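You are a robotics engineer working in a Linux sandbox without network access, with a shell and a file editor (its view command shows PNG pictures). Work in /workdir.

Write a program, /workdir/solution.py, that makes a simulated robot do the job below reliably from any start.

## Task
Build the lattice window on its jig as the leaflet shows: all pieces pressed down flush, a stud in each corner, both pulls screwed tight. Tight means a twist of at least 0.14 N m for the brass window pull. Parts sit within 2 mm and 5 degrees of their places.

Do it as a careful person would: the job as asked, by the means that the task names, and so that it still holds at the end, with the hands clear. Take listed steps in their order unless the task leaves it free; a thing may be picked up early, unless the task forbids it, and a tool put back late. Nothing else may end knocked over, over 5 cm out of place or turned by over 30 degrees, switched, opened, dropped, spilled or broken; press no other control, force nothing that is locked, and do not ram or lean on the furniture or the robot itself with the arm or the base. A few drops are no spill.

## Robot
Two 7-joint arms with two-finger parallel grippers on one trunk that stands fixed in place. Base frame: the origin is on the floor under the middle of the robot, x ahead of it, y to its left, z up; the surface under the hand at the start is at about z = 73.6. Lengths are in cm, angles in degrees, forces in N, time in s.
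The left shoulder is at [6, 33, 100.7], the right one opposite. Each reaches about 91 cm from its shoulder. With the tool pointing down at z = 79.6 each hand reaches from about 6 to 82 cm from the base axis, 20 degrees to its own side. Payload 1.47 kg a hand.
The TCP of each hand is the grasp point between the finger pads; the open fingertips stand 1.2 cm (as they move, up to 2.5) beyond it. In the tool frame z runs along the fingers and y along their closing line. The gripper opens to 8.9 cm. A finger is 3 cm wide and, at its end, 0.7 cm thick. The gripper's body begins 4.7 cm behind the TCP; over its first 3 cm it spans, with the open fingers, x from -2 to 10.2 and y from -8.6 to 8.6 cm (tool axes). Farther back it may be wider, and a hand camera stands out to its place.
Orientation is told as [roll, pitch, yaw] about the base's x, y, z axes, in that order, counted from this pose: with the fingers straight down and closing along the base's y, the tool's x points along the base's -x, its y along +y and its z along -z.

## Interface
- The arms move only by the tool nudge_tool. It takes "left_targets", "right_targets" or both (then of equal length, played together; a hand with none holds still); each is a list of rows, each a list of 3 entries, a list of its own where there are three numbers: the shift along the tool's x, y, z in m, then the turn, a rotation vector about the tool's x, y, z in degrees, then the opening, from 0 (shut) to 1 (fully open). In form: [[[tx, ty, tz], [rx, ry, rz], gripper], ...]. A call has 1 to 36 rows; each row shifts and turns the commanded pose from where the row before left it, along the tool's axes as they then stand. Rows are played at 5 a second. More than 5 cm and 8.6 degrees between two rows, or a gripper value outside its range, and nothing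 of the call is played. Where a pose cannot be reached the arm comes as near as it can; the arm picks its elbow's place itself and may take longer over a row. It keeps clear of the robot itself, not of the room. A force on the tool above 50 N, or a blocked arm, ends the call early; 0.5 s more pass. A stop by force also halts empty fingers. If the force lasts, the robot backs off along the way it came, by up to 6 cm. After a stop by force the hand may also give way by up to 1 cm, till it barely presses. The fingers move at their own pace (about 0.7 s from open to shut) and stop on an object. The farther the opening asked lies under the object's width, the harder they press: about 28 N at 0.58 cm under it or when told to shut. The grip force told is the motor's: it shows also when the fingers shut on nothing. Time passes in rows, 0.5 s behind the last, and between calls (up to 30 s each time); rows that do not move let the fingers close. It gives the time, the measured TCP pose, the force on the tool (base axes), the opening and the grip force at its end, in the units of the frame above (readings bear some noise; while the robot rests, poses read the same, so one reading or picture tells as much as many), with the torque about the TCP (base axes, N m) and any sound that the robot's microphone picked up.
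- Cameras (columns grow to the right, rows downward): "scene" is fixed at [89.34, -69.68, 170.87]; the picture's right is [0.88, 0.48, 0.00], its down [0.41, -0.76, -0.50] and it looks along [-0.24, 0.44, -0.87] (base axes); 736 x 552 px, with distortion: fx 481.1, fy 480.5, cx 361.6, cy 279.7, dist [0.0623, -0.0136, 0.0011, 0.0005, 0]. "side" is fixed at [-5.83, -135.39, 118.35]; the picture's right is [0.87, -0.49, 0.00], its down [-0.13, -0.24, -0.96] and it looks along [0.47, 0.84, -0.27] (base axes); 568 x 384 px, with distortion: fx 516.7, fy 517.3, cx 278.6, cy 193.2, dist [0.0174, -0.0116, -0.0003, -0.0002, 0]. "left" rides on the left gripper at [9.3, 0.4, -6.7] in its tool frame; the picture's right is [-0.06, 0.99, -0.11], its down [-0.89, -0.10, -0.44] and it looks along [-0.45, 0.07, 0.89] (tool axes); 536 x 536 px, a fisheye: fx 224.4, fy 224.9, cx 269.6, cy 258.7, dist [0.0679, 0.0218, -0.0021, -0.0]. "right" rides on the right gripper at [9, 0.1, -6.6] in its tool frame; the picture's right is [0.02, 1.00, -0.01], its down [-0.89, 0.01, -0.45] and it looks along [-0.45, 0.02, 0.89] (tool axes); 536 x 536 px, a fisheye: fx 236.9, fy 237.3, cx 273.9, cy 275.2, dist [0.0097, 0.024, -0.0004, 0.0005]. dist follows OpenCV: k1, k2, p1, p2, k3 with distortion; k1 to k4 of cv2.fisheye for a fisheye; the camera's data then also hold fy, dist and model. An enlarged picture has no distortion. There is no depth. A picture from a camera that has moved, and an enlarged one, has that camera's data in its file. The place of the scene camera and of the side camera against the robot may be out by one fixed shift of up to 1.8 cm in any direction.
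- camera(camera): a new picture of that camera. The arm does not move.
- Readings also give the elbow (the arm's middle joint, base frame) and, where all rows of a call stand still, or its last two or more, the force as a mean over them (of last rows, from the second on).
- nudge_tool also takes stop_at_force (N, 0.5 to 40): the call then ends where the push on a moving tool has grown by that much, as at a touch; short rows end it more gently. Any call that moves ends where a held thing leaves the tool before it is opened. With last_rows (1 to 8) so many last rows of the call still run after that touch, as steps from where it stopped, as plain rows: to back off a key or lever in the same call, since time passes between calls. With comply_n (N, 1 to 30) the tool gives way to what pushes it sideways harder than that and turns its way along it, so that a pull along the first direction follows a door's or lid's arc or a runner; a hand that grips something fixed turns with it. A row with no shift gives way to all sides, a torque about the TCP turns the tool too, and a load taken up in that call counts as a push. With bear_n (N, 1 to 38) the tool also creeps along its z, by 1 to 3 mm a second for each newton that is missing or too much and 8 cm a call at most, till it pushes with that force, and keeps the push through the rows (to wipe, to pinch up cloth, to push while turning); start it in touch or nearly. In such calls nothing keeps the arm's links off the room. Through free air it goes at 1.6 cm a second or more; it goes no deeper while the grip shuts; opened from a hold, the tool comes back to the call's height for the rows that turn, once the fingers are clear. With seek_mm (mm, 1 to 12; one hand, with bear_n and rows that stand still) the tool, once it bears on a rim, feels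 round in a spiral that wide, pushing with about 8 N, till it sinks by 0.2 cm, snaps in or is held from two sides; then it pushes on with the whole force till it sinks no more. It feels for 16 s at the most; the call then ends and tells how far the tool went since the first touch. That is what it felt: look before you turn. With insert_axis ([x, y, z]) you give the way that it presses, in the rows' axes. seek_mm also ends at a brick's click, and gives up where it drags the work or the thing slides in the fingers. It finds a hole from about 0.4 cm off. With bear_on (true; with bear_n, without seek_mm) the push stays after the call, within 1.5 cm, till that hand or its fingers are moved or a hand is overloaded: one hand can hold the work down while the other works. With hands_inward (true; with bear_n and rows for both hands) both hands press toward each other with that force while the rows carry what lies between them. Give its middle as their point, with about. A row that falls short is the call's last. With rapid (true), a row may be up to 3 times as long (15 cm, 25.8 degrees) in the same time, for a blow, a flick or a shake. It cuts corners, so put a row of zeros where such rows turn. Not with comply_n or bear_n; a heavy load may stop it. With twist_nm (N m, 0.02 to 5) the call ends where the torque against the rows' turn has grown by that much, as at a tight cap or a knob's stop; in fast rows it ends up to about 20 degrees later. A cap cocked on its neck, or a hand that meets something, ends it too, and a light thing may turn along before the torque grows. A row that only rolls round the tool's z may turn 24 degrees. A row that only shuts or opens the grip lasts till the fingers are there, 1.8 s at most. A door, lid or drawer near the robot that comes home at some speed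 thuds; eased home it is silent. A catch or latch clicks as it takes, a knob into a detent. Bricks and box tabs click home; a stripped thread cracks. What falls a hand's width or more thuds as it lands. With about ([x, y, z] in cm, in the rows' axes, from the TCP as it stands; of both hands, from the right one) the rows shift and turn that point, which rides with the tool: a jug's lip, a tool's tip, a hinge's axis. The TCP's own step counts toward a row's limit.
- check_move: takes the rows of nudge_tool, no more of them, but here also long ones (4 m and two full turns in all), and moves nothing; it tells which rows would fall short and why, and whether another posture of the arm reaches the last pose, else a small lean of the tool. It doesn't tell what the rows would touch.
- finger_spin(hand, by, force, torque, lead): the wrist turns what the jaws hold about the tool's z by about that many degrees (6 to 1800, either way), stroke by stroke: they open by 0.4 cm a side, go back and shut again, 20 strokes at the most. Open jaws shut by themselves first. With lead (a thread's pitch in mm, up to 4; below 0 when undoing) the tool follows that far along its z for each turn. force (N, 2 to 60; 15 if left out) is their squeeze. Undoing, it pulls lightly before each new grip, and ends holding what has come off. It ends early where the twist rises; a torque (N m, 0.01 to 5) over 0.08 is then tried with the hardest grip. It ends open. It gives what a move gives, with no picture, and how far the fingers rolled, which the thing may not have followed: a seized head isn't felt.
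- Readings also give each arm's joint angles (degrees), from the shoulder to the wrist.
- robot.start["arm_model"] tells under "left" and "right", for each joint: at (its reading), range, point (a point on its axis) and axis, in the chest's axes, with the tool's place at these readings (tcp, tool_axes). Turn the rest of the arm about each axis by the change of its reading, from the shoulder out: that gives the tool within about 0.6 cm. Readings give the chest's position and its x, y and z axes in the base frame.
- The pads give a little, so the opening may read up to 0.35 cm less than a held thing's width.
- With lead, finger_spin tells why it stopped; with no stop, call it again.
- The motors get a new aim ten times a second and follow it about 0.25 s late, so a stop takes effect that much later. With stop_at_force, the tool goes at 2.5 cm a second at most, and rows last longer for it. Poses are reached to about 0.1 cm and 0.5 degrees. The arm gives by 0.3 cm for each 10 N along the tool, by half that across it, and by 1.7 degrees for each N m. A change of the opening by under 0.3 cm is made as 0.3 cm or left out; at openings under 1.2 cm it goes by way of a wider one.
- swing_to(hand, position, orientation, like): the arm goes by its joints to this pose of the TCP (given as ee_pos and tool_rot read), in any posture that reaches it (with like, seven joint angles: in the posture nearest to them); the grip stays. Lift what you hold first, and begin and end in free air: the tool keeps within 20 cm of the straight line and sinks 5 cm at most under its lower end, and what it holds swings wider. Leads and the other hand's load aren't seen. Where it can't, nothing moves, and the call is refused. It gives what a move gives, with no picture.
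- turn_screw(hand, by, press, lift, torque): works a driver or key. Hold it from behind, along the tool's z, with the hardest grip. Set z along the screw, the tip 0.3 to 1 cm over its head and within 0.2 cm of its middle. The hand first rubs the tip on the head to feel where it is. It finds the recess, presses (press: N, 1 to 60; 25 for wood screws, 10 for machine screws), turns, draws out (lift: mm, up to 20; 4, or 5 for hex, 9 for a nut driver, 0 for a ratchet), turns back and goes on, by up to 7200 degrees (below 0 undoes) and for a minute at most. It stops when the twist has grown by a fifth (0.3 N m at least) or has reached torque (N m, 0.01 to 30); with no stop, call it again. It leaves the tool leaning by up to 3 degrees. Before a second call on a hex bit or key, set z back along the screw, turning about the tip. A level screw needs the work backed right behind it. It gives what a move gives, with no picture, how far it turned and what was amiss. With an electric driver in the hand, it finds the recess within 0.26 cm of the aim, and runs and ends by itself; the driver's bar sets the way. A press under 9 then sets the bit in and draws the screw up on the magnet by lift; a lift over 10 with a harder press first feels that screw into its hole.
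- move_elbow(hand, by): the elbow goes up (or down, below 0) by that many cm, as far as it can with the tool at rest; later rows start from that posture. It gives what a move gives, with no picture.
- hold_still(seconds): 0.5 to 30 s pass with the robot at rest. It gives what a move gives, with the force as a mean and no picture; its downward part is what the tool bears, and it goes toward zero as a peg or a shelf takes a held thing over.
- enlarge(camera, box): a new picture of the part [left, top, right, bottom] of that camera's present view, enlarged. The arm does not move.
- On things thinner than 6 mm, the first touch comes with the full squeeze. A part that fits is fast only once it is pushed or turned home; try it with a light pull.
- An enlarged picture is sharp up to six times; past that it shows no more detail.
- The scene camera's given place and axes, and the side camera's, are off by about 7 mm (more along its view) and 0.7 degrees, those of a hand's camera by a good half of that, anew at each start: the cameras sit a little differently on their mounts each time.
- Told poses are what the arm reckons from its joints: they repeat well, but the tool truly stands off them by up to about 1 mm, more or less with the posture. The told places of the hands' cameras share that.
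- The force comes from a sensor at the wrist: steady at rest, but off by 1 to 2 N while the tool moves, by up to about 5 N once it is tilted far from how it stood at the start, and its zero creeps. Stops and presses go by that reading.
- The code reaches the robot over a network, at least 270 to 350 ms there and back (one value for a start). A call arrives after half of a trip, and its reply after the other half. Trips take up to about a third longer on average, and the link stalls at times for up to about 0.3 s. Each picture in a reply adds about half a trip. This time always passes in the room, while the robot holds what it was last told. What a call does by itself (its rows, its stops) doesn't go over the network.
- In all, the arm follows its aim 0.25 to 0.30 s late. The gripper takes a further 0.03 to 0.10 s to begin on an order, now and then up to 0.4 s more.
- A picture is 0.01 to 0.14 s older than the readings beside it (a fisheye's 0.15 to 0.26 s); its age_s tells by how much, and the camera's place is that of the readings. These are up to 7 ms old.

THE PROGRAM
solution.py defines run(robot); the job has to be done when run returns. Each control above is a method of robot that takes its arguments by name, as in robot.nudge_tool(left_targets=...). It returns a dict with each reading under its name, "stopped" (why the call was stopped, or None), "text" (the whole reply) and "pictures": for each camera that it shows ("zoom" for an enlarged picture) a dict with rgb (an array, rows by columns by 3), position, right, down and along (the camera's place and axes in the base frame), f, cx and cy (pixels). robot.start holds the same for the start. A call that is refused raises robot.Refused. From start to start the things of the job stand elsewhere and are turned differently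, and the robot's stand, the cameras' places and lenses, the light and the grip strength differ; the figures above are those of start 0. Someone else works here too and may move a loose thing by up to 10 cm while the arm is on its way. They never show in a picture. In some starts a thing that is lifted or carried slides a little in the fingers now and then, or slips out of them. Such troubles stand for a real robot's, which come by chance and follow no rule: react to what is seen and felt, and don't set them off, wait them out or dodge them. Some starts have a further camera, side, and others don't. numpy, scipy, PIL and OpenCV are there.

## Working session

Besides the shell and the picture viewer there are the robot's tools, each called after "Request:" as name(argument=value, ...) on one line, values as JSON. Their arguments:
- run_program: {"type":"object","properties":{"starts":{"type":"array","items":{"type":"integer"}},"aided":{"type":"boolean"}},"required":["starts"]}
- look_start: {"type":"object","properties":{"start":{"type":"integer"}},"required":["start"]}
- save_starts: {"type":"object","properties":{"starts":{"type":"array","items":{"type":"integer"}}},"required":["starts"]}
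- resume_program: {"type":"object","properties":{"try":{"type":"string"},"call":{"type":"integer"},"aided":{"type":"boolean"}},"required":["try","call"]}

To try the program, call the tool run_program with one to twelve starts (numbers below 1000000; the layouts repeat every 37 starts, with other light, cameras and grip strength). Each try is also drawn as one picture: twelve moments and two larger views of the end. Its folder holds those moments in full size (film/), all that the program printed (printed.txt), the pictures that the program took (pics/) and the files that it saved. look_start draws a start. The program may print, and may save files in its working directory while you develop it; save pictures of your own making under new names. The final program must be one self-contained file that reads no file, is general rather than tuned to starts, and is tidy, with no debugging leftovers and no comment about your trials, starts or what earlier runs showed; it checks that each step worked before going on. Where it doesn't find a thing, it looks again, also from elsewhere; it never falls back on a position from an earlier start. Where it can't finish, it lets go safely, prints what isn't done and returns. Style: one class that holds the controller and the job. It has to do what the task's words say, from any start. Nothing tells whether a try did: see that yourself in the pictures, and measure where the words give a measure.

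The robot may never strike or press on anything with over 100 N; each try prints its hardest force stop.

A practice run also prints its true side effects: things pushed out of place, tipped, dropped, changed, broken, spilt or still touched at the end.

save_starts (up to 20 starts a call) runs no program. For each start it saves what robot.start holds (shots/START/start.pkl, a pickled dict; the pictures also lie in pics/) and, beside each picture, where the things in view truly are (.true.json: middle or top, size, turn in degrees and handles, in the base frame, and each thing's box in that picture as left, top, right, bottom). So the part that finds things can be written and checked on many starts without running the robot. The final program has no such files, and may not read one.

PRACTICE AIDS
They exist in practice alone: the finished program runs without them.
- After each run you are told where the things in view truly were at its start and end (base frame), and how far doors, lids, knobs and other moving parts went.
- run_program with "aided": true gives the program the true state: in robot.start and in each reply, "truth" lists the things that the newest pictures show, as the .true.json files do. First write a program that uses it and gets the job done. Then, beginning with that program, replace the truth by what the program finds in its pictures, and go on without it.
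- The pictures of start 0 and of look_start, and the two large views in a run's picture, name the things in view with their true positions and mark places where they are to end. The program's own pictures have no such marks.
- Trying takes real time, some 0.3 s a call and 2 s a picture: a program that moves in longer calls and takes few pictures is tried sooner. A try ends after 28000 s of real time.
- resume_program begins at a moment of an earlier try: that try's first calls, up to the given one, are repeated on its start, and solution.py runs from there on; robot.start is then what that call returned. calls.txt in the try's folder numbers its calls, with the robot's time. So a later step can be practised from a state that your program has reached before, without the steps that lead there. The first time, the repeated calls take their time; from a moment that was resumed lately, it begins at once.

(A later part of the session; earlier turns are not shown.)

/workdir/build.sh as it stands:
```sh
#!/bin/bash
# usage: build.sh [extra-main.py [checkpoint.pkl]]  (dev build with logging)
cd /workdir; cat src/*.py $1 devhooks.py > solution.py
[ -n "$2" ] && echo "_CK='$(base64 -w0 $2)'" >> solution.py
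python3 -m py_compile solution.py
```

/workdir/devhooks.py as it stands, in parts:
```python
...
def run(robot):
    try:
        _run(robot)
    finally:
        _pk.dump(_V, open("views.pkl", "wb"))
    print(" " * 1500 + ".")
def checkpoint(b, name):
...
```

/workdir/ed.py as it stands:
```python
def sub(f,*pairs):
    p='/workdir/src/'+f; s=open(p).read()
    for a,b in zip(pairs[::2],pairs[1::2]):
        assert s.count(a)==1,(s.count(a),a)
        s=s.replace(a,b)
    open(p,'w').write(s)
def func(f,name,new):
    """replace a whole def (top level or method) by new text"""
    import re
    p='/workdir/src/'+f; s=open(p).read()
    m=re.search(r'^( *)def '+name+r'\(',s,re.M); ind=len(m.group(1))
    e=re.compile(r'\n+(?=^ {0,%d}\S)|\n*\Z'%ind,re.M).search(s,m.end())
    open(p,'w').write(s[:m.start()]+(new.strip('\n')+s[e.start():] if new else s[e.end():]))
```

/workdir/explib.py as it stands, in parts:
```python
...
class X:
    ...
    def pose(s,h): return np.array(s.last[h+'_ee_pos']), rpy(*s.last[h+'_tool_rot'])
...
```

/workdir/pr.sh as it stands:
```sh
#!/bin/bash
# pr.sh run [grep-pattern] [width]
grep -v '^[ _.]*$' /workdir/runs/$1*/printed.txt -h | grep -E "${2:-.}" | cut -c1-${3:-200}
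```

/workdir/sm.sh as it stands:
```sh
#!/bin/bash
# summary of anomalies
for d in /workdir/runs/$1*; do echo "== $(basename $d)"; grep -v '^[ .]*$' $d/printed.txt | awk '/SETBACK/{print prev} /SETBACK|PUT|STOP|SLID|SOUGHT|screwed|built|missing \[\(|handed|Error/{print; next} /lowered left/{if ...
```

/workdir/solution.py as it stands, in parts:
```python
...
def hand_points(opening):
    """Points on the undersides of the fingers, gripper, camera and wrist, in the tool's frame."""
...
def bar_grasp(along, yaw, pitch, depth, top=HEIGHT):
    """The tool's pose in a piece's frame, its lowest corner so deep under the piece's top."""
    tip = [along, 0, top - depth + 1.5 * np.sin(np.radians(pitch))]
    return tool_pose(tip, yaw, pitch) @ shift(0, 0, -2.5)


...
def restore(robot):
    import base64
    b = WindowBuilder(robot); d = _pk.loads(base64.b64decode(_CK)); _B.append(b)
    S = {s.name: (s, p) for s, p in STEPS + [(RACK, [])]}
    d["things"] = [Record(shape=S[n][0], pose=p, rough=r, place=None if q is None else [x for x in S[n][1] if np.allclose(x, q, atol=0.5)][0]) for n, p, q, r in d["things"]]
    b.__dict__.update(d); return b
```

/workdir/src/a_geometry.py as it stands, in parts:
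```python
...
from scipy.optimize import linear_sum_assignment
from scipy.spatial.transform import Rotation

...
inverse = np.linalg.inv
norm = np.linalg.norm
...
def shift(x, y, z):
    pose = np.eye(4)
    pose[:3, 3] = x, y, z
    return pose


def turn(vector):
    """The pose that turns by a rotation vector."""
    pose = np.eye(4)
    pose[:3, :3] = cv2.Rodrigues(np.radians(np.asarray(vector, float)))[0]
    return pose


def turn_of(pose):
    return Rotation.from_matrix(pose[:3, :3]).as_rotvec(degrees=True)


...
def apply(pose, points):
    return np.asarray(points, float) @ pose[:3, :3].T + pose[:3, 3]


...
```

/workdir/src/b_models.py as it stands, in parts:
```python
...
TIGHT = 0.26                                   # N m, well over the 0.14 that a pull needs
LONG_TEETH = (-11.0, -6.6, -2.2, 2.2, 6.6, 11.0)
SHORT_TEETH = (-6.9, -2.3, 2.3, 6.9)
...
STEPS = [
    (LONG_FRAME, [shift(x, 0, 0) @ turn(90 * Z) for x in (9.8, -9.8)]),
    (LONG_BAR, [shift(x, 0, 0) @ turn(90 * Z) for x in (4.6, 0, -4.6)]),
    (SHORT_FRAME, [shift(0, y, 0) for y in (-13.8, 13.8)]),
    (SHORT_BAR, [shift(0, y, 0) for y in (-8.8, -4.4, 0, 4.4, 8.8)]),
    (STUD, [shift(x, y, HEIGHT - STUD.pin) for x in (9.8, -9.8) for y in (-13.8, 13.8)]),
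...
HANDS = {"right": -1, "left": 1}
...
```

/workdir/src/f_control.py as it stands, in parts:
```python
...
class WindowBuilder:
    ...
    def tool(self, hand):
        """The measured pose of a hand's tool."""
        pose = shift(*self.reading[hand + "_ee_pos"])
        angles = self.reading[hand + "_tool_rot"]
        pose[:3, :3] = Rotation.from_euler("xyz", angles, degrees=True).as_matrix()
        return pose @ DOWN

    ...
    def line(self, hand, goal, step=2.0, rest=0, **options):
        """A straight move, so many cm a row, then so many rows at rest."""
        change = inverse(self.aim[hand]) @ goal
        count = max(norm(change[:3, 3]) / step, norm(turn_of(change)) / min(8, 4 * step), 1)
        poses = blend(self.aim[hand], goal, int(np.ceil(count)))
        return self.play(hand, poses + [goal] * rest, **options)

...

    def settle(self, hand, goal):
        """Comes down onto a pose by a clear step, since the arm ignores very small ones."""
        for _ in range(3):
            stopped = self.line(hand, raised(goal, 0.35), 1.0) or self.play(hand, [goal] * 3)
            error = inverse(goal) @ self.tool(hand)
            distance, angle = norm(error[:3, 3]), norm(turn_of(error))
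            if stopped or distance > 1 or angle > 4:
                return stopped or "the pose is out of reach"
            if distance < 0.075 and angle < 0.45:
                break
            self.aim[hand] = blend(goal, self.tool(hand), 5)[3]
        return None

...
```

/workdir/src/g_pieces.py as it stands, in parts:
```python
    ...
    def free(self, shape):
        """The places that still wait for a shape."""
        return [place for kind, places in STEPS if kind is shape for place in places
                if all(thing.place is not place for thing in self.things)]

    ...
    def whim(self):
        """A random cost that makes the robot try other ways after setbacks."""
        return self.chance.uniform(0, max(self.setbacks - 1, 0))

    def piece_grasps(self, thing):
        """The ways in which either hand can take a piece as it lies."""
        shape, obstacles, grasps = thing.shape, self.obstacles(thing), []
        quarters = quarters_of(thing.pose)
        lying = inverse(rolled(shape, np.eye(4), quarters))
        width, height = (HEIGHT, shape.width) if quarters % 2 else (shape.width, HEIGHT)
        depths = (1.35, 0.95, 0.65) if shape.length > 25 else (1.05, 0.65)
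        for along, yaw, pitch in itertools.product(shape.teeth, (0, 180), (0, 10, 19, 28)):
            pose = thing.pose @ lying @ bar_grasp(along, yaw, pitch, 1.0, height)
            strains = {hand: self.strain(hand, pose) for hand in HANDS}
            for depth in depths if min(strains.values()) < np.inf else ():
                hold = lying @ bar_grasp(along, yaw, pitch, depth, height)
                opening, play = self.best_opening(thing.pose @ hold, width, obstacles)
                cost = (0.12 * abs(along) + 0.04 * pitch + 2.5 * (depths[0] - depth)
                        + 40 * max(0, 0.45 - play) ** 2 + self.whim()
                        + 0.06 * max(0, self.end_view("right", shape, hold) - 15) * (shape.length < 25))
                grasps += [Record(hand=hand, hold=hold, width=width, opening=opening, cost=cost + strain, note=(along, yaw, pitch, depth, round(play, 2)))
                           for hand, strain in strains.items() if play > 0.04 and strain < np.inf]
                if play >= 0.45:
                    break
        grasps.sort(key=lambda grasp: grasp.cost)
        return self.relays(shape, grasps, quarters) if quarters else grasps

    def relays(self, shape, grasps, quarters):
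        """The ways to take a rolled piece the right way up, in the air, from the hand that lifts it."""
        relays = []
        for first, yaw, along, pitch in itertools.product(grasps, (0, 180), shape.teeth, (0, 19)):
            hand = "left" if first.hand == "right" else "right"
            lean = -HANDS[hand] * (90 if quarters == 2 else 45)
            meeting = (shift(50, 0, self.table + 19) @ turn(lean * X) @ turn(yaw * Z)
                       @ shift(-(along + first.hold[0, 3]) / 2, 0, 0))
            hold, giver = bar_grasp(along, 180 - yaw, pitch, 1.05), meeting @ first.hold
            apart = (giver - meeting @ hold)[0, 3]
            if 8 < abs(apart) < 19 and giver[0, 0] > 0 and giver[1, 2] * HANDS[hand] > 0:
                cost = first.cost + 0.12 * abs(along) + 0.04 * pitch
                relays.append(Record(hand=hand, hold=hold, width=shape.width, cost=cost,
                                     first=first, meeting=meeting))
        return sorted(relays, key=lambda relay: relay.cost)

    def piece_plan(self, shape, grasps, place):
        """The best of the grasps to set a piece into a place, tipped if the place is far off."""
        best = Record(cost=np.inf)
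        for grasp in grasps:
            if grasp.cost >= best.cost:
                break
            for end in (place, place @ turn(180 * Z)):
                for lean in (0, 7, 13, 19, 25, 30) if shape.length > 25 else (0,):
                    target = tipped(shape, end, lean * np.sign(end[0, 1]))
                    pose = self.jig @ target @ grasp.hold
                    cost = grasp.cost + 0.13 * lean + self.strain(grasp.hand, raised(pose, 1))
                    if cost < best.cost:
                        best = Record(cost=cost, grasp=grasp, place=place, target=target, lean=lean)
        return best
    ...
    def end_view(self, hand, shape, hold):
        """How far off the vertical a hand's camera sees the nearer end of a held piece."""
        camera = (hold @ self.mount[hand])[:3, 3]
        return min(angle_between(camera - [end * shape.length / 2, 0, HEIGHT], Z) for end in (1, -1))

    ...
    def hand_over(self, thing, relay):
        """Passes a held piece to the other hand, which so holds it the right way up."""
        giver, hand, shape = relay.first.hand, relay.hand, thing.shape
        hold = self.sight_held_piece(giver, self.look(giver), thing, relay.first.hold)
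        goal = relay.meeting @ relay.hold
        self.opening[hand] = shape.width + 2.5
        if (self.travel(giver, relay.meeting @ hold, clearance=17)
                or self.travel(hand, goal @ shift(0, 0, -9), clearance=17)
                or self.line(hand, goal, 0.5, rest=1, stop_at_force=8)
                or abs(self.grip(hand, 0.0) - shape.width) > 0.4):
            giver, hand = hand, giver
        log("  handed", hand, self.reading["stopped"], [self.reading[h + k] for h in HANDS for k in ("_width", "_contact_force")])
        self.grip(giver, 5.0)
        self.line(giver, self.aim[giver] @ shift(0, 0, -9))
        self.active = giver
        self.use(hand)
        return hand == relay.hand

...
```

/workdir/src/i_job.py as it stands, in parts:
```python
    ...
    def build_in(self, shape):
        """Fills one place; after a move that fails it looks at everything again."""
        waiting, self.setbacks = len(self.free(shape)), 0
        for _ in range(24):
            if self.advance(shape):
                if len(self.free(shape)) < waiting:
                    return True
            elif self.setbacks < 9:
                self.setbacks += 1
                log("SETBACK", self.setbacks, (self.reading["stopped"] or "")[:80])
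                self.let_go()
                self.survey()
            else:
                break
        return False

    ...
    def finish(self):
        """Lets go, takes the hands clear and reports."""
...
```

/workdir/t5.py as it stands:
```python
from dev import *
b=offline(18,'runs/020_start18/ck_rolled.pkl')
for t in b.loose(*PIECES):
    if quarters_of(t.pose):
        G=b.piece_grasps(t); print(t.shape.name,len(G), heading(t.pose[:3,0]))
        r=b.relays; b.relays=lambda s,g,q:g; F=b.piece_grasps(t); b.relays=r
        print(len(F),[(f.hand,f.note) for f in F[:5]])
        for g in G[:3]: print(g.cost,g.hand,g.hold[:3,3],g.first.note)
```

```bash
cd /workdir && python3 - <<'E'
from ed import *
func('g_pieces.py','relays','''
    def relays(self, shape, grasps, quarters):
        """The ways to take a rolled piece the right way up, in the air, from the hand that lifts it."""
        relays, points = [], hand_points(5.0)[::2]
        for first, along, yaw, pitch in itertools.product(grasps[:16], shape.teeth, (0, 180), (0, 10, 22)):
            hand, hold = "left" if first.hand == "right" else "right", bar_grasp(along, yaw, pitch, 1.05)
            if abs(along - apply(first.hold, 2 * Z)[0]) > 19:
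                continue
            if cdist(apply(hold, points), apply(first.hold, points)).min() < 5:
                continue
            meetings = []
            for spin, side in itertools.product((0, -25, 25, 180, 155, 205), (1, -1)):
                meeting = (shift(48, 0, self.table + 19) @ turn(spin * Z)
                           @ turn(side * (90 if quarters == 2 else 45) * X)
                           @ shift(-(along + first.hold[0, 3]) / 2, 0, 0))
                poses = {first.hand: meeting @ first.hold, hand: meeting @ hold}
                if all(pose[1, 2] * HANDS[name] < -0.4 and pose[2, 2] < 0.1 for name, pose in poses.items()):
                    meetings.append((sum(self.strain(*item) for item in poses.items()), meeting))
            strain, meeting = min(meetings, key=operator.itemgetter(0), default=(np.inf, None))
            if strain < np.inf:
                cost = first.cost + strain + 0.12 * abs(along) + 0.04 * pitch + self.sight_cost(shape, hold)
                relays.append(Record(hand=hand, hold=hold, width=shape.width, cost=cost,
                                     first=first, meeting=meeting))
        return sorted(relays, key=lambda relay: relay.cost)

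    def sight_cost(self, shape, hold):
        """A cost for holding a short piece such that the camera can't well see its end."""
        return 0.06 * max(0, self.end_view("right", shape, hold) - 15) * (shape.length < 25)
''')
sub('g_pieces.py','''                        + 40 * max(0, 0.45 - play) ** 2 + self.whim()
                        + 0.06 * max(0, self.end_view("right", shape, hold) - 15) * (shape.length < 25))''','''                        + 40 * max(0, 0.45 - play) ** 2 + self.sight_cost(shape, hold) + self.whim())''')
sub('a_geometry.py','from scipy.spatial.transform','from scipy.spatial.distance import cdist\nfrom scipy.spatial.transform')
sub('g_pieces.py','''                or self.line(hand, goal, 0.5, rest=1, stop_at_force=8)
''','''                or not (self.arrived(giver) and self.arrived(hand))
                or self.line(hand, goal, 0.5, rest=1, stop_at_force=8)
''')
sub('f_control.py','''    def settle(self''','''    def arrived(self, hand, distance=1.0, angle=4.0):
        error = inverse(self.aim[hand]) @ self.tool(hand)
        return norm(error[:3, 3]) < distance and norm(turn_of(error)) < angle

    def settle(self''','''            error = inverse(goal) @ self.tool(hand)
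            distance, angle = norm(error[:3, 3]), norm(turn_of(error))
            if stopped or distance > 1 or angle > 4:
                return stopped or "the pose is out of reach"
            if distance < 0.075 and angle < 0.45:
''','''            if stopped or not self.arrived(hand):
                return stopped or "the pose is out of reach"
            if self.arrived(hand, 0.075, 0.45):
''')
E
time python3 t5.py
cat > x_go.py <<'E'


def run(robot):
    b = restore(robot)
    for shape, places in STEPS[:4]:
        if not all(b.build_in(shape) for _ in b.free(shape)): break
    b.finish()
E
sed -i 's/elif self.setbacks < 9:/elif self.setbacks < MOST_SETBACKS:/' src/i_job.py; sed -i 's/^LONG_TEETH = /MOST_SETBACKS = 9                              # for one part, before the robot gives up\nLONG_TEETH = /' src/b_models.py
./build.sh x_go.py runs/020_start18/ck_rolled.pkl; echo "MOST_SETBACKS=3" >> solution.py
```

```text
long lattice bar 77 33.260763434855036
46 [('left', (-2.2, 180, 0, 0.95, 0.5)), ('left', (2.2, 180, 0, 0.95, 0.5)), ('left', (-2.2, 180, 10, 0.95, 0.5)), ('left', (2.2, 180, 10, 0.95, 0.5)), ('left', (-6.6, 180, 0, 0.95, 0.5))]
2.4865001071324278 right [-6.6   0.    3.25] (2.2, 180, 0, 0.95, 0.5)
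2.869844264547271 right [-2.2   0.    3.25] (6.6, 180, 0, 0.95, 0.5)
2.92198231088666 right [-11.     0.     3.25] (2.2, 180, 0, 0.95, 0.5)
short lattice bar 68 1.684585942869173
15 [('right', (2.3, 180, 0, 1.05, np.float64(0.49))), ('right', (-2.3, 180, 0, 1.05, np.float64(0.49))), ('right', (2.3, 180, 10, 1.05, np.float64(0.49))), ('right', (-2.3, 180, 10, 1.05, np.float64(0.49))), ('right', (-6.9, 180, 0, 1.05, np.float64(0.49)))]
6.2949916445658625 left [2.3  0.   3.25] (-6.9, 180, 10, 1.05, np.float64(0.49))
6.6213667037991195 left [2.3  0.   3.25] (-6.9, 180, 19, 1.05, np.float64(0.49))
6.694991644565863 left [1.87 0.   3.47] (-6.9, 180, 10, 1.05, np.float64(0.49))
real	0m0.930s
user	0m1.010s
sys	0m0.088s
```

Request:
resume_program(try="020_start18", call=172)

```text
start 18: the program ran to its end; ended at 992 s after 339 calls; force stops 0; side effects: none; picture: runs/021_start18/film.png
truly, at the start (base frame, cm): long frame piece middle [58.3, -35.4, 74.5], turned 179.0 degrees; long frame piece middle [61.8, 25.0, 74.5], turned -4.0 degrees; long lattice bar middle [63.9, 30.9, 74.5], turned 2.0 degrees; long lattice bar middle [65.4, -27.5, 74.5], turned -6.0 degrees; long lattice bar middle [68.8, 49.8, 74.5], turned 34.0 degrees; short frame piece middle [54.8, -41.1, 74.5], turned -175.0 degrees; short frame piece middle [67.1, 35.4, 74.5], turned 177.0 degrees; short lattice bar middle [63.7, -31.6, 74.5], turned 0.0 degrees; short lattice bar middle [57.1, 19.6, 74.5], turned -173.0 degrees; short lattice bar middle [65.8, -18.9, 74.5], turned 4.0 degrees; short lattice bar middle [69.8, -54.0, 74.5], turned -2.0 degrees; short lattice bar middle [59.0, -47.2, 74.5], turned 9.0 degrees; iron corner stud middle [44.9, -6.3, 75.1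], turned 67.0 degrees; iron corner stud middle [51.5, -21.0, 75.1], turned -79.0 degrees; iron corner stud middle [44.1, -13.2, 75.1], turned -140.0 degrees; iron corner stud middle [43.4, 11.5, 75.1], turned -79.0 degrees
truly, at the end (base frame, cm): long frame piece middle [76.6, -0.8, 75.7], turned -90.0 degrees; long frame piece middle [57.0, -0.7, 75.7], turned -90.0 degrees; long lattice bar middle [62.2, -0.7, 75.7], turned -90.0 degrees; long lattice bar middle [66.8, -0.7, 75.7], turned 90.0 degrees; long lattice bar middle [71.4, -0.8, 75.7], turned 90.0 degrees; short frame piece middle [66.7, -14.5, 75.7], turned 180.0 degrees; short frame piece middle [66.9, 13.1, 75.7], turned 180.0 degrees; short lattice bar middle [66.8, -5.1, 75.7], turned 0.0 degrees; short lattice bar middle [66.9, 8.1, 75.7], turned 180.0 degrees; short lattice bar middle [66.8, -0.7, 75.7], turned 0.0 degrees; short lattice bar middle [66.9, 3.6, 75.7], turned 0.0 degrees; short lattice bar middle [66.8, -9.5, 75.7], turned 0.0 degrees; iron corner stud middle [44.9, -6.3, 75.1], turned 67.0 degrees; iron corner stud middle [51.5, -21.0, 75.1], turned -79.0 degrees; iron corner stud middle [44.1, -13.2, 75.1], turned -140.0 degrees; iron corner stud middle [43.4, 11.5, 75.1], turned -79.0 degrees
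gain, or is
[845]   lowered left -0.08 [0.02 0.12] [0.3, 0.2, 0.6] None
[860] plan short lattice bar 2.57 [0. 0. 0.] 0
[860] take short lattice bar right (-2.3, 180, 0, 0.65, 0.35) 1.9
[878]   closed  1.2 [ 0.02  0.02 -0.01]
[883]   in hand [-0.11 -0.   -0.  ] [ 0.   -0.   -0.17] 1.0
[883]   jig seen [ 0.04 -0.01 -0.01] [ 0.04 -0.11  0.01] 0.67
[893]   lowered left 0.02 [-0.01  0.05] [-1.0, -1.2, 3.8] None
[910] plan short lattice bar 6.41 [0.  4.4 0. ] 0
[910] take short lattice bar right (-6.9, 180, 10, 1.05, 0.49) 3.4
[926]   closed  1.8 [-0.02 -0.01  0.01]
[928]   in hand [-0.03  0.   -0.  ] [-0.   -0.   -0.12] 0.99
[943]   handed left None [1.8, [0.3, 0.9, -1.1], 1.2, [1.9, -1.8, 1.4]]
[952]   in hand [-0.09 -0.    0.  ] [0.   0.   0.02] 1.0
[952]   jig seen [ 0.06 -0.01  0.01] [-0.03 -0.05 -0.03] 0.69
[967]   SOUGHT [0.04 0.02 0.77] [-0.22  0.04 -0.16] it sank and bears again, or is
[967]   lowered left -0.16 [-0.22  0.04] [0.3, 0.4, 1.2] None
Not built in: 4 x stud, 2 x pull.
                                                                                                                                                                                                                                                                                                                                                                                                                                                                                                                                                                                                                                                                                                                                                                                                                                                                                                                                                                                                                                                                                                                                                                                                                                                                                                                                                                                                                                                          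                                                                                                  .
```

```bash
cd /workdir && ./pr.sh 021 . 170 | awk '{t=substr($1,2)+0} t>420' | grep -vE "closed|jig seen|guess" | head -50
```

```text
[432] plan long lattice bar 0.26 [0. 0. 0.] 0
[432] take long lattice bar right (2.2, 0, 0, 1.35, 0.5) 2.8
[452]   in hand [-0.02  0.   -0.  ] [-0.   -0.   -0.15] 1.0
[461]   lowered left -0.03 [-0.04  0.03] [-1.2, -0.8, 1.7] None
[478] plan long lattice bar 0.26 [-4.6  0.   0. ] 0
[478] take long lattice bar left (-2.2, 180, 0, 1.35, 0.5) 2.8
[504]   in hand [ 0.16 -0.    0.  ] [ 0.   -0.   -0.09] 1.0
[513]   lowered left 0.53 [ 0.02 -0.03] [0.5, -0.1, -0.3] None
[529] plan long lattice bar 2.87 [4.6 0.  0. ] 0
[529] take long lattice bar left (2.2, 180, 0, 0.95, 0.5) 3.4
[544]   in hand [ 0. -0. -0.] [0.   0.   0.17] 0.98
[565]   handed right None [1.2, [0.7, -0.8, 0.0], 1.8, [1.2, -0.5, 1.5]]
[584]   in hand [-0.07  0.   -0.  ] [-0.    0.   -0.13] 1.0
[595]   lowered left 0.46 [-0.    0.03] [-0.8, -0.4, 0.4] None
[621] plan short frame piece 0.28 [ 0.  13.8  0. ] 0
[621] take short frame piece left (-2.3, 0, 0, 1.05, 0.5) 4.0
[638]   in hand [ 0.02  0.   -0.  ] [-0.   -0.   -0.08] 0.77
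[638]   SLID [-0.02  0.03 -0.41] [-0.06  1.41  0.08] 1.0
[648]   lowered left -0.03 [-0.07 -0.  ] [0.7, -0.2, -0.1] None
[664] plan short frame piece 0.28 [  0.  -13.8   0. ] 0
[664] take short frame piece right (2.3, 180, 0, 1.05, 0.5) 4.0
[684]   in hand [-0.01 -0.   -0.  ] [ 0.    0.   -0.24] 0.62
[684]   SLID [-0.   -0.03 -0.39] [ 0.09 -2.32 -0.03] 1.0
[691]   lowered left -0.07 [0.03 0.01] [0.7, 0.1, 0.5] None
[706] plan short lattice bar 0.28 [ 0.  -4.4  0. ] 0
[706] take short lattice bar right (2.3, 180, 0, 1.05, 0.5) 2.8
[722]   in hand [ 0.02 -0.   -0.  ] [ 0.    0.   -0.29] 0.81
[734]   lowered left 0.02 [0.08 0.03] [0.4, -0.3, 0.5] None
[750] plan short lattice bar 0.28 [ 0.  -8.8  0. ] 0
[750] take short lattice bar right (2.3, 180, 0, 1.05, 0.5) 2.8
[771]   in hand [-0.05 -0.   -0.  ] [ 0.  -0.  -0.3] 1.0
[785]   SOUGHT [-0.01  0.03  0.8 ] [-0.11 -0.02 -0.  ]  it sank and bears again, or i
[785]   lowered left -0.0 [-0.11 -0.02] [-0.1, -0.3, 0.7] None
[801] plan short lattice bar 1.04 [0.  8.8 0. ] 0
[801] take short lattice bar left (2.3, 180, 0, 1.05, 0.31) 1.9
[826]   in hand [-0.03 -0.    0.  ] [0.   0.   0.01] 1.0
[845]   SOUGHT [0.02 0.06 0.7 ] [ 0.02  0.12 -0.08] it sank and bears again, or is
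[845]   lowered left -0.08 [0.02 0.12] [0.3, 0.2, 0.6] None
[860] plan short lattice bar 2.57 [0. 0. 0.] 0
[860] take short lattice bar right (-2.3, 180, 0, 0.65, 0.35) 1.9
[883]   in hand [-0.11 -0.   -0.  ] [ 0.   -0.   -0.17] 1.0
[893]   lowered left 0.02 [-0.01  0.05] [-1.0, -1.2, 3.8] None
[910] plan short lattice bar 6.41 [0.  4.4 0. ] 0
[910] take short lattice bar right (-6.9, 180, 10, 1.05, 0.49) 3.4
[928]   in hand [-0.03  0.   -0.  ] [-0.   -0.   -0.12] 0.99
[943]   handed left None [1.8, [0.3, 0.9, -1.1], 1.2, [1.9, -1.8, 1.4]]
[952]   in hand [-0.09 -0.    0.  ] [0.   0.   0.02] 1.0
[967]   SOUGHT [0.04 0.02 0.77] [-0.22  0.04 -0.16] it sank and bears again, or is
[967]   lowered left -0.16 [-0.22  0.04] [0.3, 0.4, 1.2] None
```

```bash
cd /workdir && sed -i 's/" " \* 1500/" " * 2450/' devhooks.py && ./build.sh
```

```text
(no output)
```

Request:
run_program(starts=[0,3,4,5,6,7])

```text
start 0: the program ran to its end; ended at 1518 s after 683 calls; force stops 0; side effects: none; picture: runs/022_start0/film.png
truly, at the start (base frame, cm): long frame piece middle [65.6, 11.3, 74.5], turned -6.0 degrees; long frame piece middle [67.2, 15.2, 74.5], turned -6.0 degrees; long lattice bar middle [75.3, 23.7, 74.5], turned -1.0 degrees; long lattice bar middle [60.8, -48.8, 74.5], turned -2.0 degrees; long lattice bar middle [63.2, -40.3, 74.5], turned 172.0 degrees; short frame piece middle [58.6, -64.2, 74.5], turned -165.0 degrees; short frame piece middle [68.5, -35.3, 74.5], turned 174.0 degrees; short lattice bar middle [75.0, 35.7, 74.5], turned 163.0 degrees; short lattice bar middle [62.3, -45.0, 74.5], turned 2.0 degrees; short lattice bar middle [66.9, -30.1, 74.5], turned 168.0 degrees; short lattice bar middle [52.3, -54.7,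 74.5], turned 11.0 degrees; short lattice bar middle [66.2, 31.5, 74.5], turned -4.0 degrees; iron corner stud middle [44.4, -12.6, 75.0], turned 21.0 degrees; iron corner stud middle [47.0, -26.4, 75.0], turned 175.0 degrees; iron corner stud middle [53.5, -27.9, 75.0], turned 179.0 degrees; iron corner stud middle [53.4, -32.6, 75.0], turned -83.0 degrees
truly, at the end (base frame, cm): long frame piece middle [76.4, -10.6, 75.7], turned 84.0 degrees; long frame piece middle [56.9, -8.7, 75.7], turned -96.0 degrees; long lattice bar middle [62.1, -9.2, 75.7], turned -96.0 degrees; long lattice bar middle [66.7, -9.7, 75.7], turned 84.0 degrees; long lattice bar middle [71.2, -10.1, 75.7], turned -96.0 degrees; short frame piece middle [65.3, -23.4, 75.7], turned 174.0 degrees; short frame piece middle [68.0, 4.1, 75.7], turned 174.0 degrees; short lattice bar middle [67.5, -0.9, 75.7], turned 174.0 degrees; short lattice bar middle [66.2, -14.1, 75.7], turned -6.0 degrees; short lattice bar middle [66.6, -9.7, 75.7], turned 174.0 degrees; short lattice bar middle [65.8, -18.4, 75.7], turned -6.0 degrees; short lattice bar middle [67.0, -5.3, 75.7], turned -6.0 degrees; iron corner stud middle [77.8, 3.1, 76.4], turned 17.0 degrees; iron corner stud middle [58.2, 5.0, 76.4], turned -172.0 degrees; iron corner stud middle [75.1, -24.4, 76.4], turned -176.0 degrees; iron corner stud middle [55.6, -22.4, 76.4], turned -69.0 degrees
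.02 [-1.0, -0.6, 0.6] None
The window is built.
                                                                                                                                                                                                                                                                                                                                                                                                                                                                                                                                                                                                                                                                                                                                                                                                                                                                                                                                                                                                                                                                                                                                                                                                                                                                                                                                                                                                                                                                                                                                                                                                                                                                                                                                                                                                                                                                                                                                                                                                                                                                                                                                                                                                                                                                                                                                                                                                                                                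                                                                                                  .

start 3: the program ran to its end; ended at 1500 s after 743 calls; force stops 0; side effects: none; picture: runs/022_start3/film.png
truly, at the start (base frame, cm): long frame piece middle [69.9, 20.1, 75.6], turned -10.0 degrees; long frame piece middle [57.5, -27.1, 75.6], turned -179.0 degrees; long lattice bar middle [62.8, -34.4, 75.6], turned -4.0 degrees; long lattice bar middle [66.6, -44.0, 75.6], turned 7.0 degrees; long lattice bar middle [59.7, -22.0, 75.6], turned 179.0 degrees; short frame piece middle [65.2, 25.7, 75.6], turned -7.0 degrees; short frame piece middle [75.1, 47.6, 75.6], turned -8.0 degrees; short lattice bar middle [70.8, 28.5, 75.6], turned -8.0 degrees; short lattice bar middle [66.7, -37.7, 75.6], turned -6.0 degrees; short lattice bar middle [52.4, -59.3, 75.6], turned 174.0 degrees; short lattice bar middle [65.3, 33.9, 75.6], turned -18.0 degrees; short lattice bar middle [49.7, -51.1, 75.6], turned 10.0 degrees; iron corner stud middle [43.8, 4.2, 76.2], turned -71.0 degrees; iron corner stud middle [47.0, 21.9, 76.2], turned -74.0 degrees; iron corner stud middle [53.5, 12.7, 76.2], turned 132.0 degrees; iron corner stud middle [51.0, 21.7, 76.2], turned -47.0 degrees
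truly, at the end (base frame, cm): long frame piece middle [56.2, -0.5, 76.8], turned -94.0 degrees; long frame piece middle [75.8, -1.9, 76.8], turned -94.0 degrees; long lattice bar middle [70.6, -1.5, 76.8], turned 86.0 degrees; long lattice bar middle [66.0, -1.2, 76.8], turned 86.0 degrees; long lattice bar middle [61.4, -0.9, 76.8], turned -94.0 degrees; short frame piece middle [65.1, -14.9, 76.8], turned -4.0 degrees; short frame piece middle [66.9, 12.6, 76.8], turned -4.0 degrees; short lattice bar middle [66.3, 3.2, 76.8], turned -4.0 degrees; short lattice bar middle [66.0, -1.2, 76.8], turned -4.0 degrees; short lattice bar middle [65.4, -10.0, 76.8], turned 176.0 degrees; short lattice bar middle [66.6, 7.6, 76.8], turned -4.0 degrees; short lattice bar middle [65.7, -5.6, 76.8], turned -4.0 degrees; iron corner stud middle [44.5, 2.9, 75.5], turned -151.0 degrees; iron corner stud middle [57.2, 13.2, 77.6], turned -81.0 degrees; iron corner stud middle [74.8, -15.6, 77.6], turned 145.0 degrees; iron corner stud middle [55.3, -14.3, 77.6], turned -78.0 degrees
 [] views 193
Not built in: 1 x stud, 2 x pull.
                                                                                                                                                                                                                                                                                                                                                                                                                                                                                                                                                                                                                                                                                                                                                                                                                                                                                                                                                                                                                                                                                                                                                                                                                                                                                                            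                                                                                                                                                                                                                                                                                                                                                                                                                                                                                                                                                                                                                                                                                                                                                                                                                                                                                                                                                                                                                                                                                                                                                                                                                                      .

start 4: the program ran to its end; ended at 2439 s after 1126 calls; force stops 0; side effects: none; picture: runs/022_start4/film.png
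truly, at the start (base frame, cm): long frame piece middle [71.9, 9.9, 75.1], turned -9.0 degrees; long frame piece middle [77.6, 37.0, 75.1], turned 23.0 degrees; long lattice bar middle [70.1, 15.2, 75.1], turned 171.0 degrees; long lattice bar middle [69.3, 25.9, 75.1], turned -13.0 degrees; long lattice bar middle [67.5, -50.0, 75.1], turned 171.0 degrees; short frame piece middle [60.7, -29.5, 75.1], turned 172.0 degrees; short frame piece middle [64.0, 21.2, 75.1], turned -1.0 degrees; short lattice bar middle [64.8, -40.4, 75.1], turned -5.0 degrees; short lattice bar middle [65.9, -43.9, 75.1], turned -4.0 degrees; short lattice bar middle [61.1, -35.3, 75.1], turned -174.0 degrees; short lattice bar middle [65.4, -53.1, 75.1], turned -11.0 degrees; short lattice bar middle [54.5, -64.9, 75.1], turned -164.0 degrees; iron corner stud middle [57.3, -6.0, 75.7], turned -7.0 degrees; iron corner stud middle [52.1, 9.5, 75.7], turned -136.0 degrees; iron corner stud middle [47.7, 3.4, 75.7], turned 20.0 degrees; iron corner stud middle [48.0, -12.5, 75.7], turned 0.0 degrees
truly, at the end (base frame, cm): long frame piece middle [80.1, -10.7, 76.3], turned 88.0 degrees; long frame piece middle [60.4, -9.8, 76.3], turned -92.0 degrees; long lattice bar middle [74.8, -10.4, 76.3], turned -93.0 degrees; long lattice bar middle [65.7, -10.1, 76.3], turned -93.0 degrees; long lattice bar middle [70.2, -10.2, 76.3], turned -93.0 degrees; short frame piece middle [69.7, -24.0, 76.3], turned 178.0 degrees; short frame piece middle [70.9, 3.6, 76.3], turned -3.0 degrees; short lattice bar middle [70.4, -5.8, 76.3], turned -2.0 degrees; short lattice bar middle [70.2, -10.2, 76.3], turned -2.0 degrees; short lattice bar middle [70.6, -1.4, 76.3], turned 178.0 degrees;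 short lattice bar middle [70.1, -14.6, 76.3], turned -2.0 degrees; short lattice bar middle [69.9, -19.0, 76.3], turned 178.0 degrees; iron corner stud middle [80.7, 3.1, 77.1], turned -8.0 degrees; iron corner stud middle [59.8, -23.6, 77.1], turned -175.0 degrees; iron corner stud middle [61.1, 4.0, 77.1], turned 97.0 degrees; iron corner stud middle [79.5, -24.4, 77.1], turned 5.0 degrees
0.01 [-2.2, 1.1, 0.0] None
The window is built.
                                                                                                                                                                                                                                                                                                                                                                                                                                                                                                                                                                                                                                                                                                                                                                                                                                                                                                                                                                                                                                                                                                                                                                                                                                                                                                                                                                                                                                                                                                                                                                                                                                                                                                                                                                                                                                                                                                                                                                                                                                    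                                                                                                                                                                                                                                                                                                                                                                                                                                                                                                              .

start 5: the program ran to its end; ended at 2237 s after 1138 calls; force stops 0; side effects: none; picture: runs/022_start5/film.png
truly, at the start (base frame, cm): long frame piece middle [55.8, 28.9, 75.0], turned -13.0 degrees; long frame piece middle [54.8, -57.9, 75.0], turned -3.0 degrees; long lattice bar middle [49.7, -51.2, 75.0], turned 165.0 degrees; long lattice bar middle [61.0, 21.2, 75.0], turned 2.0 degrees; long lattice bar middle [50.3, -36.9, 75.0], turned 179.0 degrees; short frame piece middle [48.3, -46.1, 75.0], turned 169.0 degrees; short frame piece middle [54.5, 7.0, 75.0], turned -172.0 degrees; short lattice bar middle [52.8, -31.6, 75.0], turned 173.0 degrees; short lattice bar middle [52.6, -40.0, 75.0], turned -180.0 degrees; short lattice bar middle [68.4, 34.3, 75.0], turned -29.0 degrees; short lattice bar middle [58.0, -73.6, 75.0], turned -26.0 degrees; short lattice bar middle [57.2, 15.3, 75.0], turned -177.0 degrees; iron corner stud middle [39.6, 17.3, 75.6], turned 159.0 degrees; iron corner stud middle [56.1, 11.6, 75.6], turned 141.0 degrees; iron corner stud middle [34.9, -11.4, 75.6], turned -7.0 degrees; iron corner stud middle [35.1, -17.4, 75.6], turned 102.0 degrees
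truly, at the end (base frame, cm): long frame piece middle [47.3, -13.2, 76.2], turned -96.0 degrees; long frame piece middle [66.8, -15.2, 76.2], turned 84.0 degrees; long lattice bar middle [61.6, -14.7, 76.2], turned -96.0 degrees; long lattice bar middle [57.1, -14.2, 76.2], turned -96.0 degrees; long lattice bar middle [52.5, -13.7, 76.2], turned -96.0 degrees; short frame piece middle [55.7, -27.9, 76.2], turned 174.0 degrees; short frame piece middle [58.5, -0.5, 76.2], turned 174.0 degrees; short lattice bar middle [57.1, -14.2, 76.2], turned 174.0 degrees; short lattice bar middle [56.6, -18.6, 76.2], turned 174.0 degrees; short lattice bar middle [57.9, -5.5, 76.2], turned -6.0 degrees; short lattice bar middle [56.2, -23.0, 76.2], turned -6.0 degrees; short lattice bar middle [57.5, -9.8, 76.2], turned 174.0 degrees; iron corner stud middle [65.4, -28.9, 77.0], turned 95.0 degrees; iron corner stud middle [48.7, 0.5, 77.0], turned 137.0 degrees; iron corner stud middle [68.2, -1.5, 77.0], turned -15.0 degrees; iron corner stud middle [45.9, -26.9, 77.0], turned 75.0 degrees
0.01 [0.0, -0.1, 0.2] None
The window is built.
                                                                                                                                                                                                                                                                                                                                                                                                                                                                                                                                                                                                                                                                                                                                                                                                                                                                                                                                                                                                                                                                                                                                                                                                                                                                                                 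                                                                                                                                                                                                                                                                                                                                                                                                                                                                                                                                                                                                                                                                                                                                                                                                                                                                                                                                                                                                                                                                                                                                                                                                                                                 .

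start 6: the program ran to its end; ended at 2193 s after 1036 calls; force stops 0; side effects: none; picture: runs/022_start6/film.png
truly, at the start (base frame, cm): long frame piece middle [61.2, -41.0, 75.1], turned 35.0 degrees; long frame piece middle [52.6, 29.9, 75.1], turned 1.0 degrees; long lattice bar middle [55.0, 37.1, 75.1], turned -4.0 degrees; long lattice bar middle [55.8, 49.9, 75.1], turned 2.0 degrees; long lattice bar middle [58.7, 42.8, 75.1], turned 3.0 degrees; short frame piece middle [49.3, 22.5, 75.1], turned -167.0 degrees; short frame piece middle [55.8, -24.3, 75.1], turned -2.0 degrees; short lattice bar middle [60.1, -57.8, 75.1], turned -7.0 degrees; short lattice bar middle [55.2, -31.4, 75.1], turned -4.0 degrees; short lattice bar middle [35.7, -23.7, 75.1], turned -83.0 degrees; short lattice bar middle [61.6, -17.4, 75.1], turned -6.0 degrees; short lattice bar middle [42.3, -34.6, 75.1], turned -75.0 degrees; iron corner stud middle [55.9, 21.6, 75.7], turned -140.0 degrees; iron corner stud middle [35.4, 18.5, 75.7], turned -22.0 degrees; iron corner stud middle [35.8, -2.3, 75.7], turned -140.0 degrees; iron corner stud middle [44.7, -4.2, 75.7], turned -70.0 degrees
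truly, at the end (base frame, cm): long frame piece middle [48.2, 1.7, 76.3], turned 91.0 degrees; long frame piece middle [67.9, 2.1, 76.3], turned -89.0 degrees; long lattice bar middle [53.5, 1.8, 76.3], turned -89.0 degrees; long lattice bar middle [58.1, 1.9, 76.3], turned -89.0 degrees; long lattice bar middle [62.7, 2.0, 76.3], turned -89.0 degrees; short frame piece middle [57.8, 15.7, 76.3], turned -179.0 degrees; short frame piece middle [58.3, -11.9, 76.3], turned 1.0 degrees; short lattice bar middle [58.2, -6.9, 76.3], turned 1.0 degrees; short lattice bar middle [58.1, 1.9, 76.3], turned -179.0 degrees; short lattice bar middle [57.9, 10.7, 76.3], turned 1.0 degrees; short lattice bar middle [58.0, 6.3, 76.3], turned 1.0 degrees; short lattice bar middle [58.1, -2.5, 76.3], turned 1.0 degrees; iron corner stud middle [67.6, 15.9, 77.1], turned 160.0 degrees; iron corner stud middle [68.2, -11.7, 77.1], turned -80.0 degrees; iron corner stud middle [48.0, 15.5, 77.1], turned -99.0 degrees; iron corner stud middle [48.5, -12.1, 77.1], turned -44.0 degrees
.02 [-0.3, 0.5, -0.2] None
The window is built.
                                                                                                                                                                                                                                                                                                                                                                                                                                                                                                                                                                                                                                                                                                                                                                                                                                                                                                                                                                                                                                                                                                                                                                                                                                                                                                                   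                                                                                                                                                                                                                                                                                                                                                                                                                                                                                                                                                                                                                                                                                                                                                                                                                                                                                                                                                                                                                                                                                                                                                                                                                               .

start 7: the program ran to its end; ended at 1127 s after 611 calls; force stops 0; side effects: none; picture: runs/022_start7/film.png
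truly, at the start (base frame, cm): long frame piece middle [72.4, 25.1, 75.3], turned 5.0 degrees; long frame piece middle [61.7, 31.5, 75.3], turned 10.0 degrees; long lattice bar middle [64.2, 54.1, 75.3], turned -12.0 degrees; long lattice bar middle [61.6, 43.4, 75.3], turned -2.0 degrees; long lattice bar middle [67.7, -47.4, 75.3], turned 177.0 degrees; short frame piece middle [71.7, -31.5, 75.3], turned -6.0 degrees; short frame piece middle [65.8, -19.1, 75.3], turned 0.0 degrees; short lattice bar middle [60.8, -26.8, 75.3], turned -6.0 degrees; short lattice bar middle [66.6, -14.9, 75.3], turned 175.0 degrees; short lattice bar middle [61.7, 35.7, 75.3], turned 7.0 degrees; short lattice bar middle [65.9, -38.8, 75.3], turned 5.0 degrees; short lattice bar middle [74.0, -41.8, 75.3], turned 11.0 degrees; iron corner stud middle [47.6, 14.3, 75.8], turned -146.0 degrees; iron corner stud middle [56.7, -0.4, 75.8], turned 7.0 degrees; iron corner stud middle [55.9, -8.1, 75.8], turned -60.0 degrees; iron corner stud middle [49.8, -11.0, 75.8], turned 99.0 degrees
truly, at the end (base frame, cm): long frame piece middle [72.4, 25.1, 75.3], turned 5.0 degrees; long frame piece middle [79.4, 6.8, 76.5], turned -88.0 degrees; long lattice bar middle [64.2, 54.1, 75.3], turned -12.0 degrees; long lattice bar middle [61.6, 43.4, 75.3], turned -2.0 degrees; long lattice bar middle [67.7, -47.4, 75.3], turned 177.0 degrees; short frame piece middle [71.7, -31.5, 75.3], turned -6.0 degrees; short frame piece middle [65.8, -19.1, 75.3], turned 0.0 degrees; short lattice bar middle [60.8, -26.8, 75.3], turned -6.0 degrees; short lattice bar middle [66.6, -14.9, 75.3], turned 175.0 degrees; short lattice bar middle [61.7, 35.7, 75.3], turned 7.0 degrees; short lattice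 bar middle [65.9, -38.8, 75.3], turned 5.0 degrees; short lattice bar middle [74.0, -41.8, 75.3], turned 11.0 degrees; iron corner stud middle [47.6, 14.3, 75.8], turned -146.0 degrees; iron corner stud middle [56.7, -0.4, 75.8], turned 7.0 degrees; iron corner stud middle [55.9, -8.1, 75.8], turned -60.0 degrees; iron corner stud middle [49.8, -11.0, 75.8], turned 99.0 degrees
ece, 5 x short lattice bar, 4 x stud, 2 x pull.
                                                                                                                                                                                                                                                                                                                                                                                                                                                                                                                                                                                                                                                                                                                                                                                                                                                                                                                                                                                                                                                                                                                                                                                                                                                                                                                                                                                                                                                                                                                                                                                                                                                                                                                                                                                                                                                                                                                                                                                                                                                  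                                                                                                                                                                                                                                                                                                                                                                                                                                                                                                .
```

```bash
cd /workdir && ./sm.sh 022 105 24
```

```text
== 022_start0
[462]   SLID [ 0.03 -0.04 -0.47] [ 0.12 -3.91 -0.  ] 1.0
[474]   SOUGHT [-0.01  0.06  0.87] [-0.12 -0.05 -0.03]  it sank and bears again, or i
[562]   SLID [ 0.65  0.02 -0.36] [-0.05  3.87  0.  ] 1.0
[584]   SOUGHT [ 0.05 -0.    1.08] [-0.79 -0.03  0.02]  it sank and bears again, or i
[676]   SOUGHT [ 0.01 -0.02  0.87] [-0.18 -0.11 -0.06]  it sank and bears again, or i
[717]   SLID [-0.01 -0.   -0.26] [0.01 4.33 0.14] 1.0
[731]   SOUGHT [ 0.09 -0.03  0.49] [-0.06 -0.02 -0.23] it sank and bears again, or is
[994]   seen [-0.59  0.31  0.  ] [-0.  0. -0.] 0.69 False
[994] SETBACK 1 
[1231]   screwed 916.65 0.31
[1501]   screwed 1109.4 0.51
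The window is built.
== 022_start3
[558]   SOUGHT [0.07 0.01 0.68] [ 0.06  0.01 -0.09] 
[674]   SOUGHT [ 0.02 -0.05  0.73] [-0.11 -0.02 -0.1 ] 
[826]   SOUGHT [ 0.02 -0.01  0.67] [-0.07 -0.02 -0.09]  it sank and bears again, or i
[866]   SLID [-0.05  0.01 -0.18] [-0.02  3.07 -0.12] 1.0
[992]   SOUGHT [ 0.01 -0.    0.96] [-0.17  0.2  -0.17] it sank and bears again, or is
[1055]   press right [  9.8  -13.8    3.25] pitch 10.0 proud -0.1 [0.3, -0.2, 0.9] None
[1057] SETBACK 1 
[1092] survey missing [] views 92
[1092] SETBACK 2 
[1146] survey missing [] views 102
[1146] SETBACK 3 
[1183] survey missing [] views 115
[1183] SETBACK 4 
[1246] survey missing [] views 125
[1246] SETBACK 5 
[1308] survey missing [] views 141
[1308] SETBACK 6 
[1346] survey missing [] views 157
[1346] SETBACK 7 
[1387] survey missing [] views 167
[1387] SETBACK 8 
[1450] survey missing [] views 177
[1450] SETBACK 9 
Not built in: 1 x stud, 2 x pull.
== 022_start4
[294]   seen [0. 0. 0.] [-0. -0. -0.] 0.0 0
[294] SETBACK 1 
[342] plan long frame piece inf
[342] SETBACK 2 
[406] plan long frame piece inf
[406] SETBACK 3 
[463] plan long frame piece inf
[463] SETBACK 4 
[547]   SLID [ 0.38  0.17 -1.37] [-0.44 -5.64 -0.82] 1.0
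[859]   SLID [ 0.83  0.02 -0.17] [-0.06  1.34 -0.25] 1.0
[877]   SOUGHT [0.06 0.   1.01] [ 0.09 -0.18  1.  ]  it sank and bears again, or i
[894]   SOUGHT [ 0.09 -0.18  1.  ] [-0.14 -0.08  0.97] 
[911]   SOUGHT [-0.14 -0.08  0.97] [-0.37 -0.12  0.96] 
[911]   lowered left 0.96 [-0.37 -0.12] [5.9, 5.1, 6.6] None
[930]   SOUGHT [-0.07  0.04  0.97] [-0.11  0.01  0.09]  it sank and bears again, or i
[1026]   SOUGHT [ 0.03 -0.04  0.81] [-0.11 -0.09  0.04]  it sank and bears again, or i
[1115]   SOUGHT [ 0.02 -0.01  1.67] [-0.08 -0.05  0.1 ]  it sank and bears again, or i
[1230]   SOUGHT [ 0.06 -0.04  1.75] [ 0.25 -0.11 -0.1 ] it sank and bears again, or is
[1356]   seen [0.59 0.15 0.  ] [0. 0. 0.] 0.6 False
[1356] SETBACK 1 
[1418]   seen [0.49 0.09 0.  ] [0. 0. 0.] 0.4 False
[1418] SETBACK 2 
[1481]   seen [0.59 0.59 0.  ] [0. 0. 0.] 0.77 False
[1481] SETBACK 3 
== 022_start5
[549]   SOUGHT [-0.02  0.04  0.78] [-0.15 -0.    0.04]  it sank and bears again, or i
[574]   seen [0. 0. 0.] [-0. -0.  0.] 0.0 0
[574] SETBACK 1 
[695]   SOUGHT [-0.02  0.05  1.63] [-0.14 -0.01  0.02]  it sank and bears again, or i
[800]   SOUGHT [-0.02 -0.01  1.58] [-0.17  0.07 -0.01] it sank and bears again, or is
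[838]   STOP stopped in row 14 (right hand): the held thing left the tool; the commanded pose is now th [
[833]   closed  1.2 [ 0.05 -0.05  0.01]
[838] SETBACK 1 stopped in row 14 (right hand): the held thing left the tool; the commanded pose
[915]   SOUGHT [ 0.08 -0.04  1.6 ] [-0.05  0.   -0.01]  it sank and bears again, or i
[945]   SLID [-0.49  0.01 -1.29] [-0.03  8.94 -0.29] 0.87
[958]   SOUGHT [ 0.09 -0.05  0.51] [-0.03 -0.21  0.06]  the held thing left the tool;
[958]   lowered left 0.06 [-0.03 -0.21] [0.1, 0.1, 1.4] None
[961] SETBACK 1 
[1030]   STOP stopped in row 1 (right hand): the held thing left the tool; the commanded pose is now the 
[1027]   closed  1.24 [-0.01 -0.04  0.02]
[1030] SETBACK 2 stopped in row 1 (right hand): the held thing left the tool; the commanded pose 
[1061] survey missing [('short lattice bar', 1)] views 130
[1027]   closed  1.24 [-0.01 -0.04  0.02]
[1061] SETBACK 3 
[1148]   handed left None [1.84, [0.9, 0.0, 0.8], 1.2, [0.9, 0.0, -0.7]]
[1167]   SOUGHT [ 0.03 -0.08  0.93] [-0.04 -0.    0.31] it sank and bears again, or is
[1177]   SOUGHT [-0.04 -0.    0.31] [ 0.03 -0.03  0.09] it sank and bears again, or is
[1334]   SOUGHT [-0.05 -0.03  0.93] [-0.19 -0.04 -0.28]  it sank and bears again, or i
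[1390]   seen [0.49 0.31 0.  ] [0. 0. 0.] 0.69 False
== 022_start6
[183]   seen [-0.15 -0.19  0.  ] [0. 0. 0.] 0.99 True
[187] SETBACK 1 
[255]   seen [-0.35  0.    0.  ] [0. 0. 0.] 0.96 True
[259] SETBACK 2 
[329]   seen [-0.28  0.2   0.  ] [0. 0. 0.] 0.88 True
[332] SETBACK 3 
[756]   SOUGHT [ 0.05 -0.01  1.44] [-0.01 -0.04 -0.06]  it sank and bears again, or i
[830]   STOP stopped in row 6 (right hand): the held thing left the tool; the commanded pose is now the [
[828]   closed  1.21 [-0.06  0.02 -0.03]
[830] SETBACK 1 stopped in row 6 (right hand): the held thing left the tool; the commanded pose 
[925]   SLID [-0.16  0.07  0.19] [-0.23 -0.07  0.51] 1.0
[938]   SOUGHT [-0.03 -0.02  1.22] [ 0.11 -0.05  0.16]  it sank and bears again, or i
[996]   SOUGHT [ 0.04 -0.04  0.99] [-0.26 -0.06 -0.08] it sank and bears again, or is
[1039]   SLID [0.73 0.08 0.09] [-0.24  0.92  0.62] 1.0
[1055]   SOUGHT [ 0.09 -0.06  1.65] [-0.36 -0.21  1.15]  it sank and bears again, or i
[1073]   SOUGHT [-0.36 -0.21  1.15] [-0.72 -0.2   0.74] 
[1080]   SOUGHT [-0.72 -0.2   0.74] [-0.81 -0.12 -0.06]  it sank and bears again, or i
[1114]   STOP stopped in row 5 (right hand): the held thing left the tool; the commanded pose is now the 
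[1112]   closed  1.8 [-0.02 -0.02  0.  ]
[1114] SETBACK 1 stopped in row 5 (right hand): the held thing left the tool; the commanded pose 
[1196]   STOP stopped in row 5 (right hand): the held thing left the tool; the commanded pose is now the 
[1196]   handed right stopped in row 5 (right hand): the held thing left the tool; the commanded pose is 
[1193]   in hand [-0.01 -0.    0.  ] [-0.   -0.   -0.16] 0.81
[1202] SETBACK 2 
== 022_start7
[207] survey missing [('pull', 1)] views 7
[266]   seen [-0.01 -0.02 -0.01] [0.01 0.01 0.05] 0.59 0
[266] SETBACK 1 
[345]   seen [-0.01  0.02 -0.01] [ 0.    0.   -0.02] 0.57 False
[345] SETBACK 2 
[406]   seen [-0.01 -0.01 -0.01] [-0.    0.01  0.02] 0.56 False
[406] SETBACK 3 
[527]   seen [-0.04 -0.01 -0.  ] [0.   0.01 0.01] 0.58 0
[527] SETBACK 1 
[591]   seen [-0.01 -0.04 -0.01] [0.   0.01 0.  ] 0.58 False
[591] SETBACK 2 
[654]   seen [-0.05 -0.01 -0.01] [0.   0.01 0.  ] 0.58 False
[654] SETBACK 3 
[717]   seen [-0.02  0.03 -0.  ] [-0.    0.   -0.01] 0.59 False
[717] SETBACK 4 
[779]   seen [-0.02 -0.02 -0.01] [ 0.    0.01 -0.02] 0.59 False
[779] SETBACK 5 
[844]   seen [ 0.01 -0.02 -0.  ] [ 0.    0.   -0.01] 0.56 False
[844] SETBACK 6 
[913]   seen [0.08 0.02 0.  ] [ 0.    0.   -0.02] 0.59 False
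[913] SETBACK 7 
[988]   seen [ 0.02 -0.02 -0.  ] [-0.  0.  0.] 0.58 False
[988] SETBACK 8 
[1056]   seen [0.06 0.06 0.  ] [0.   0.   0.01] 0.6 False
```

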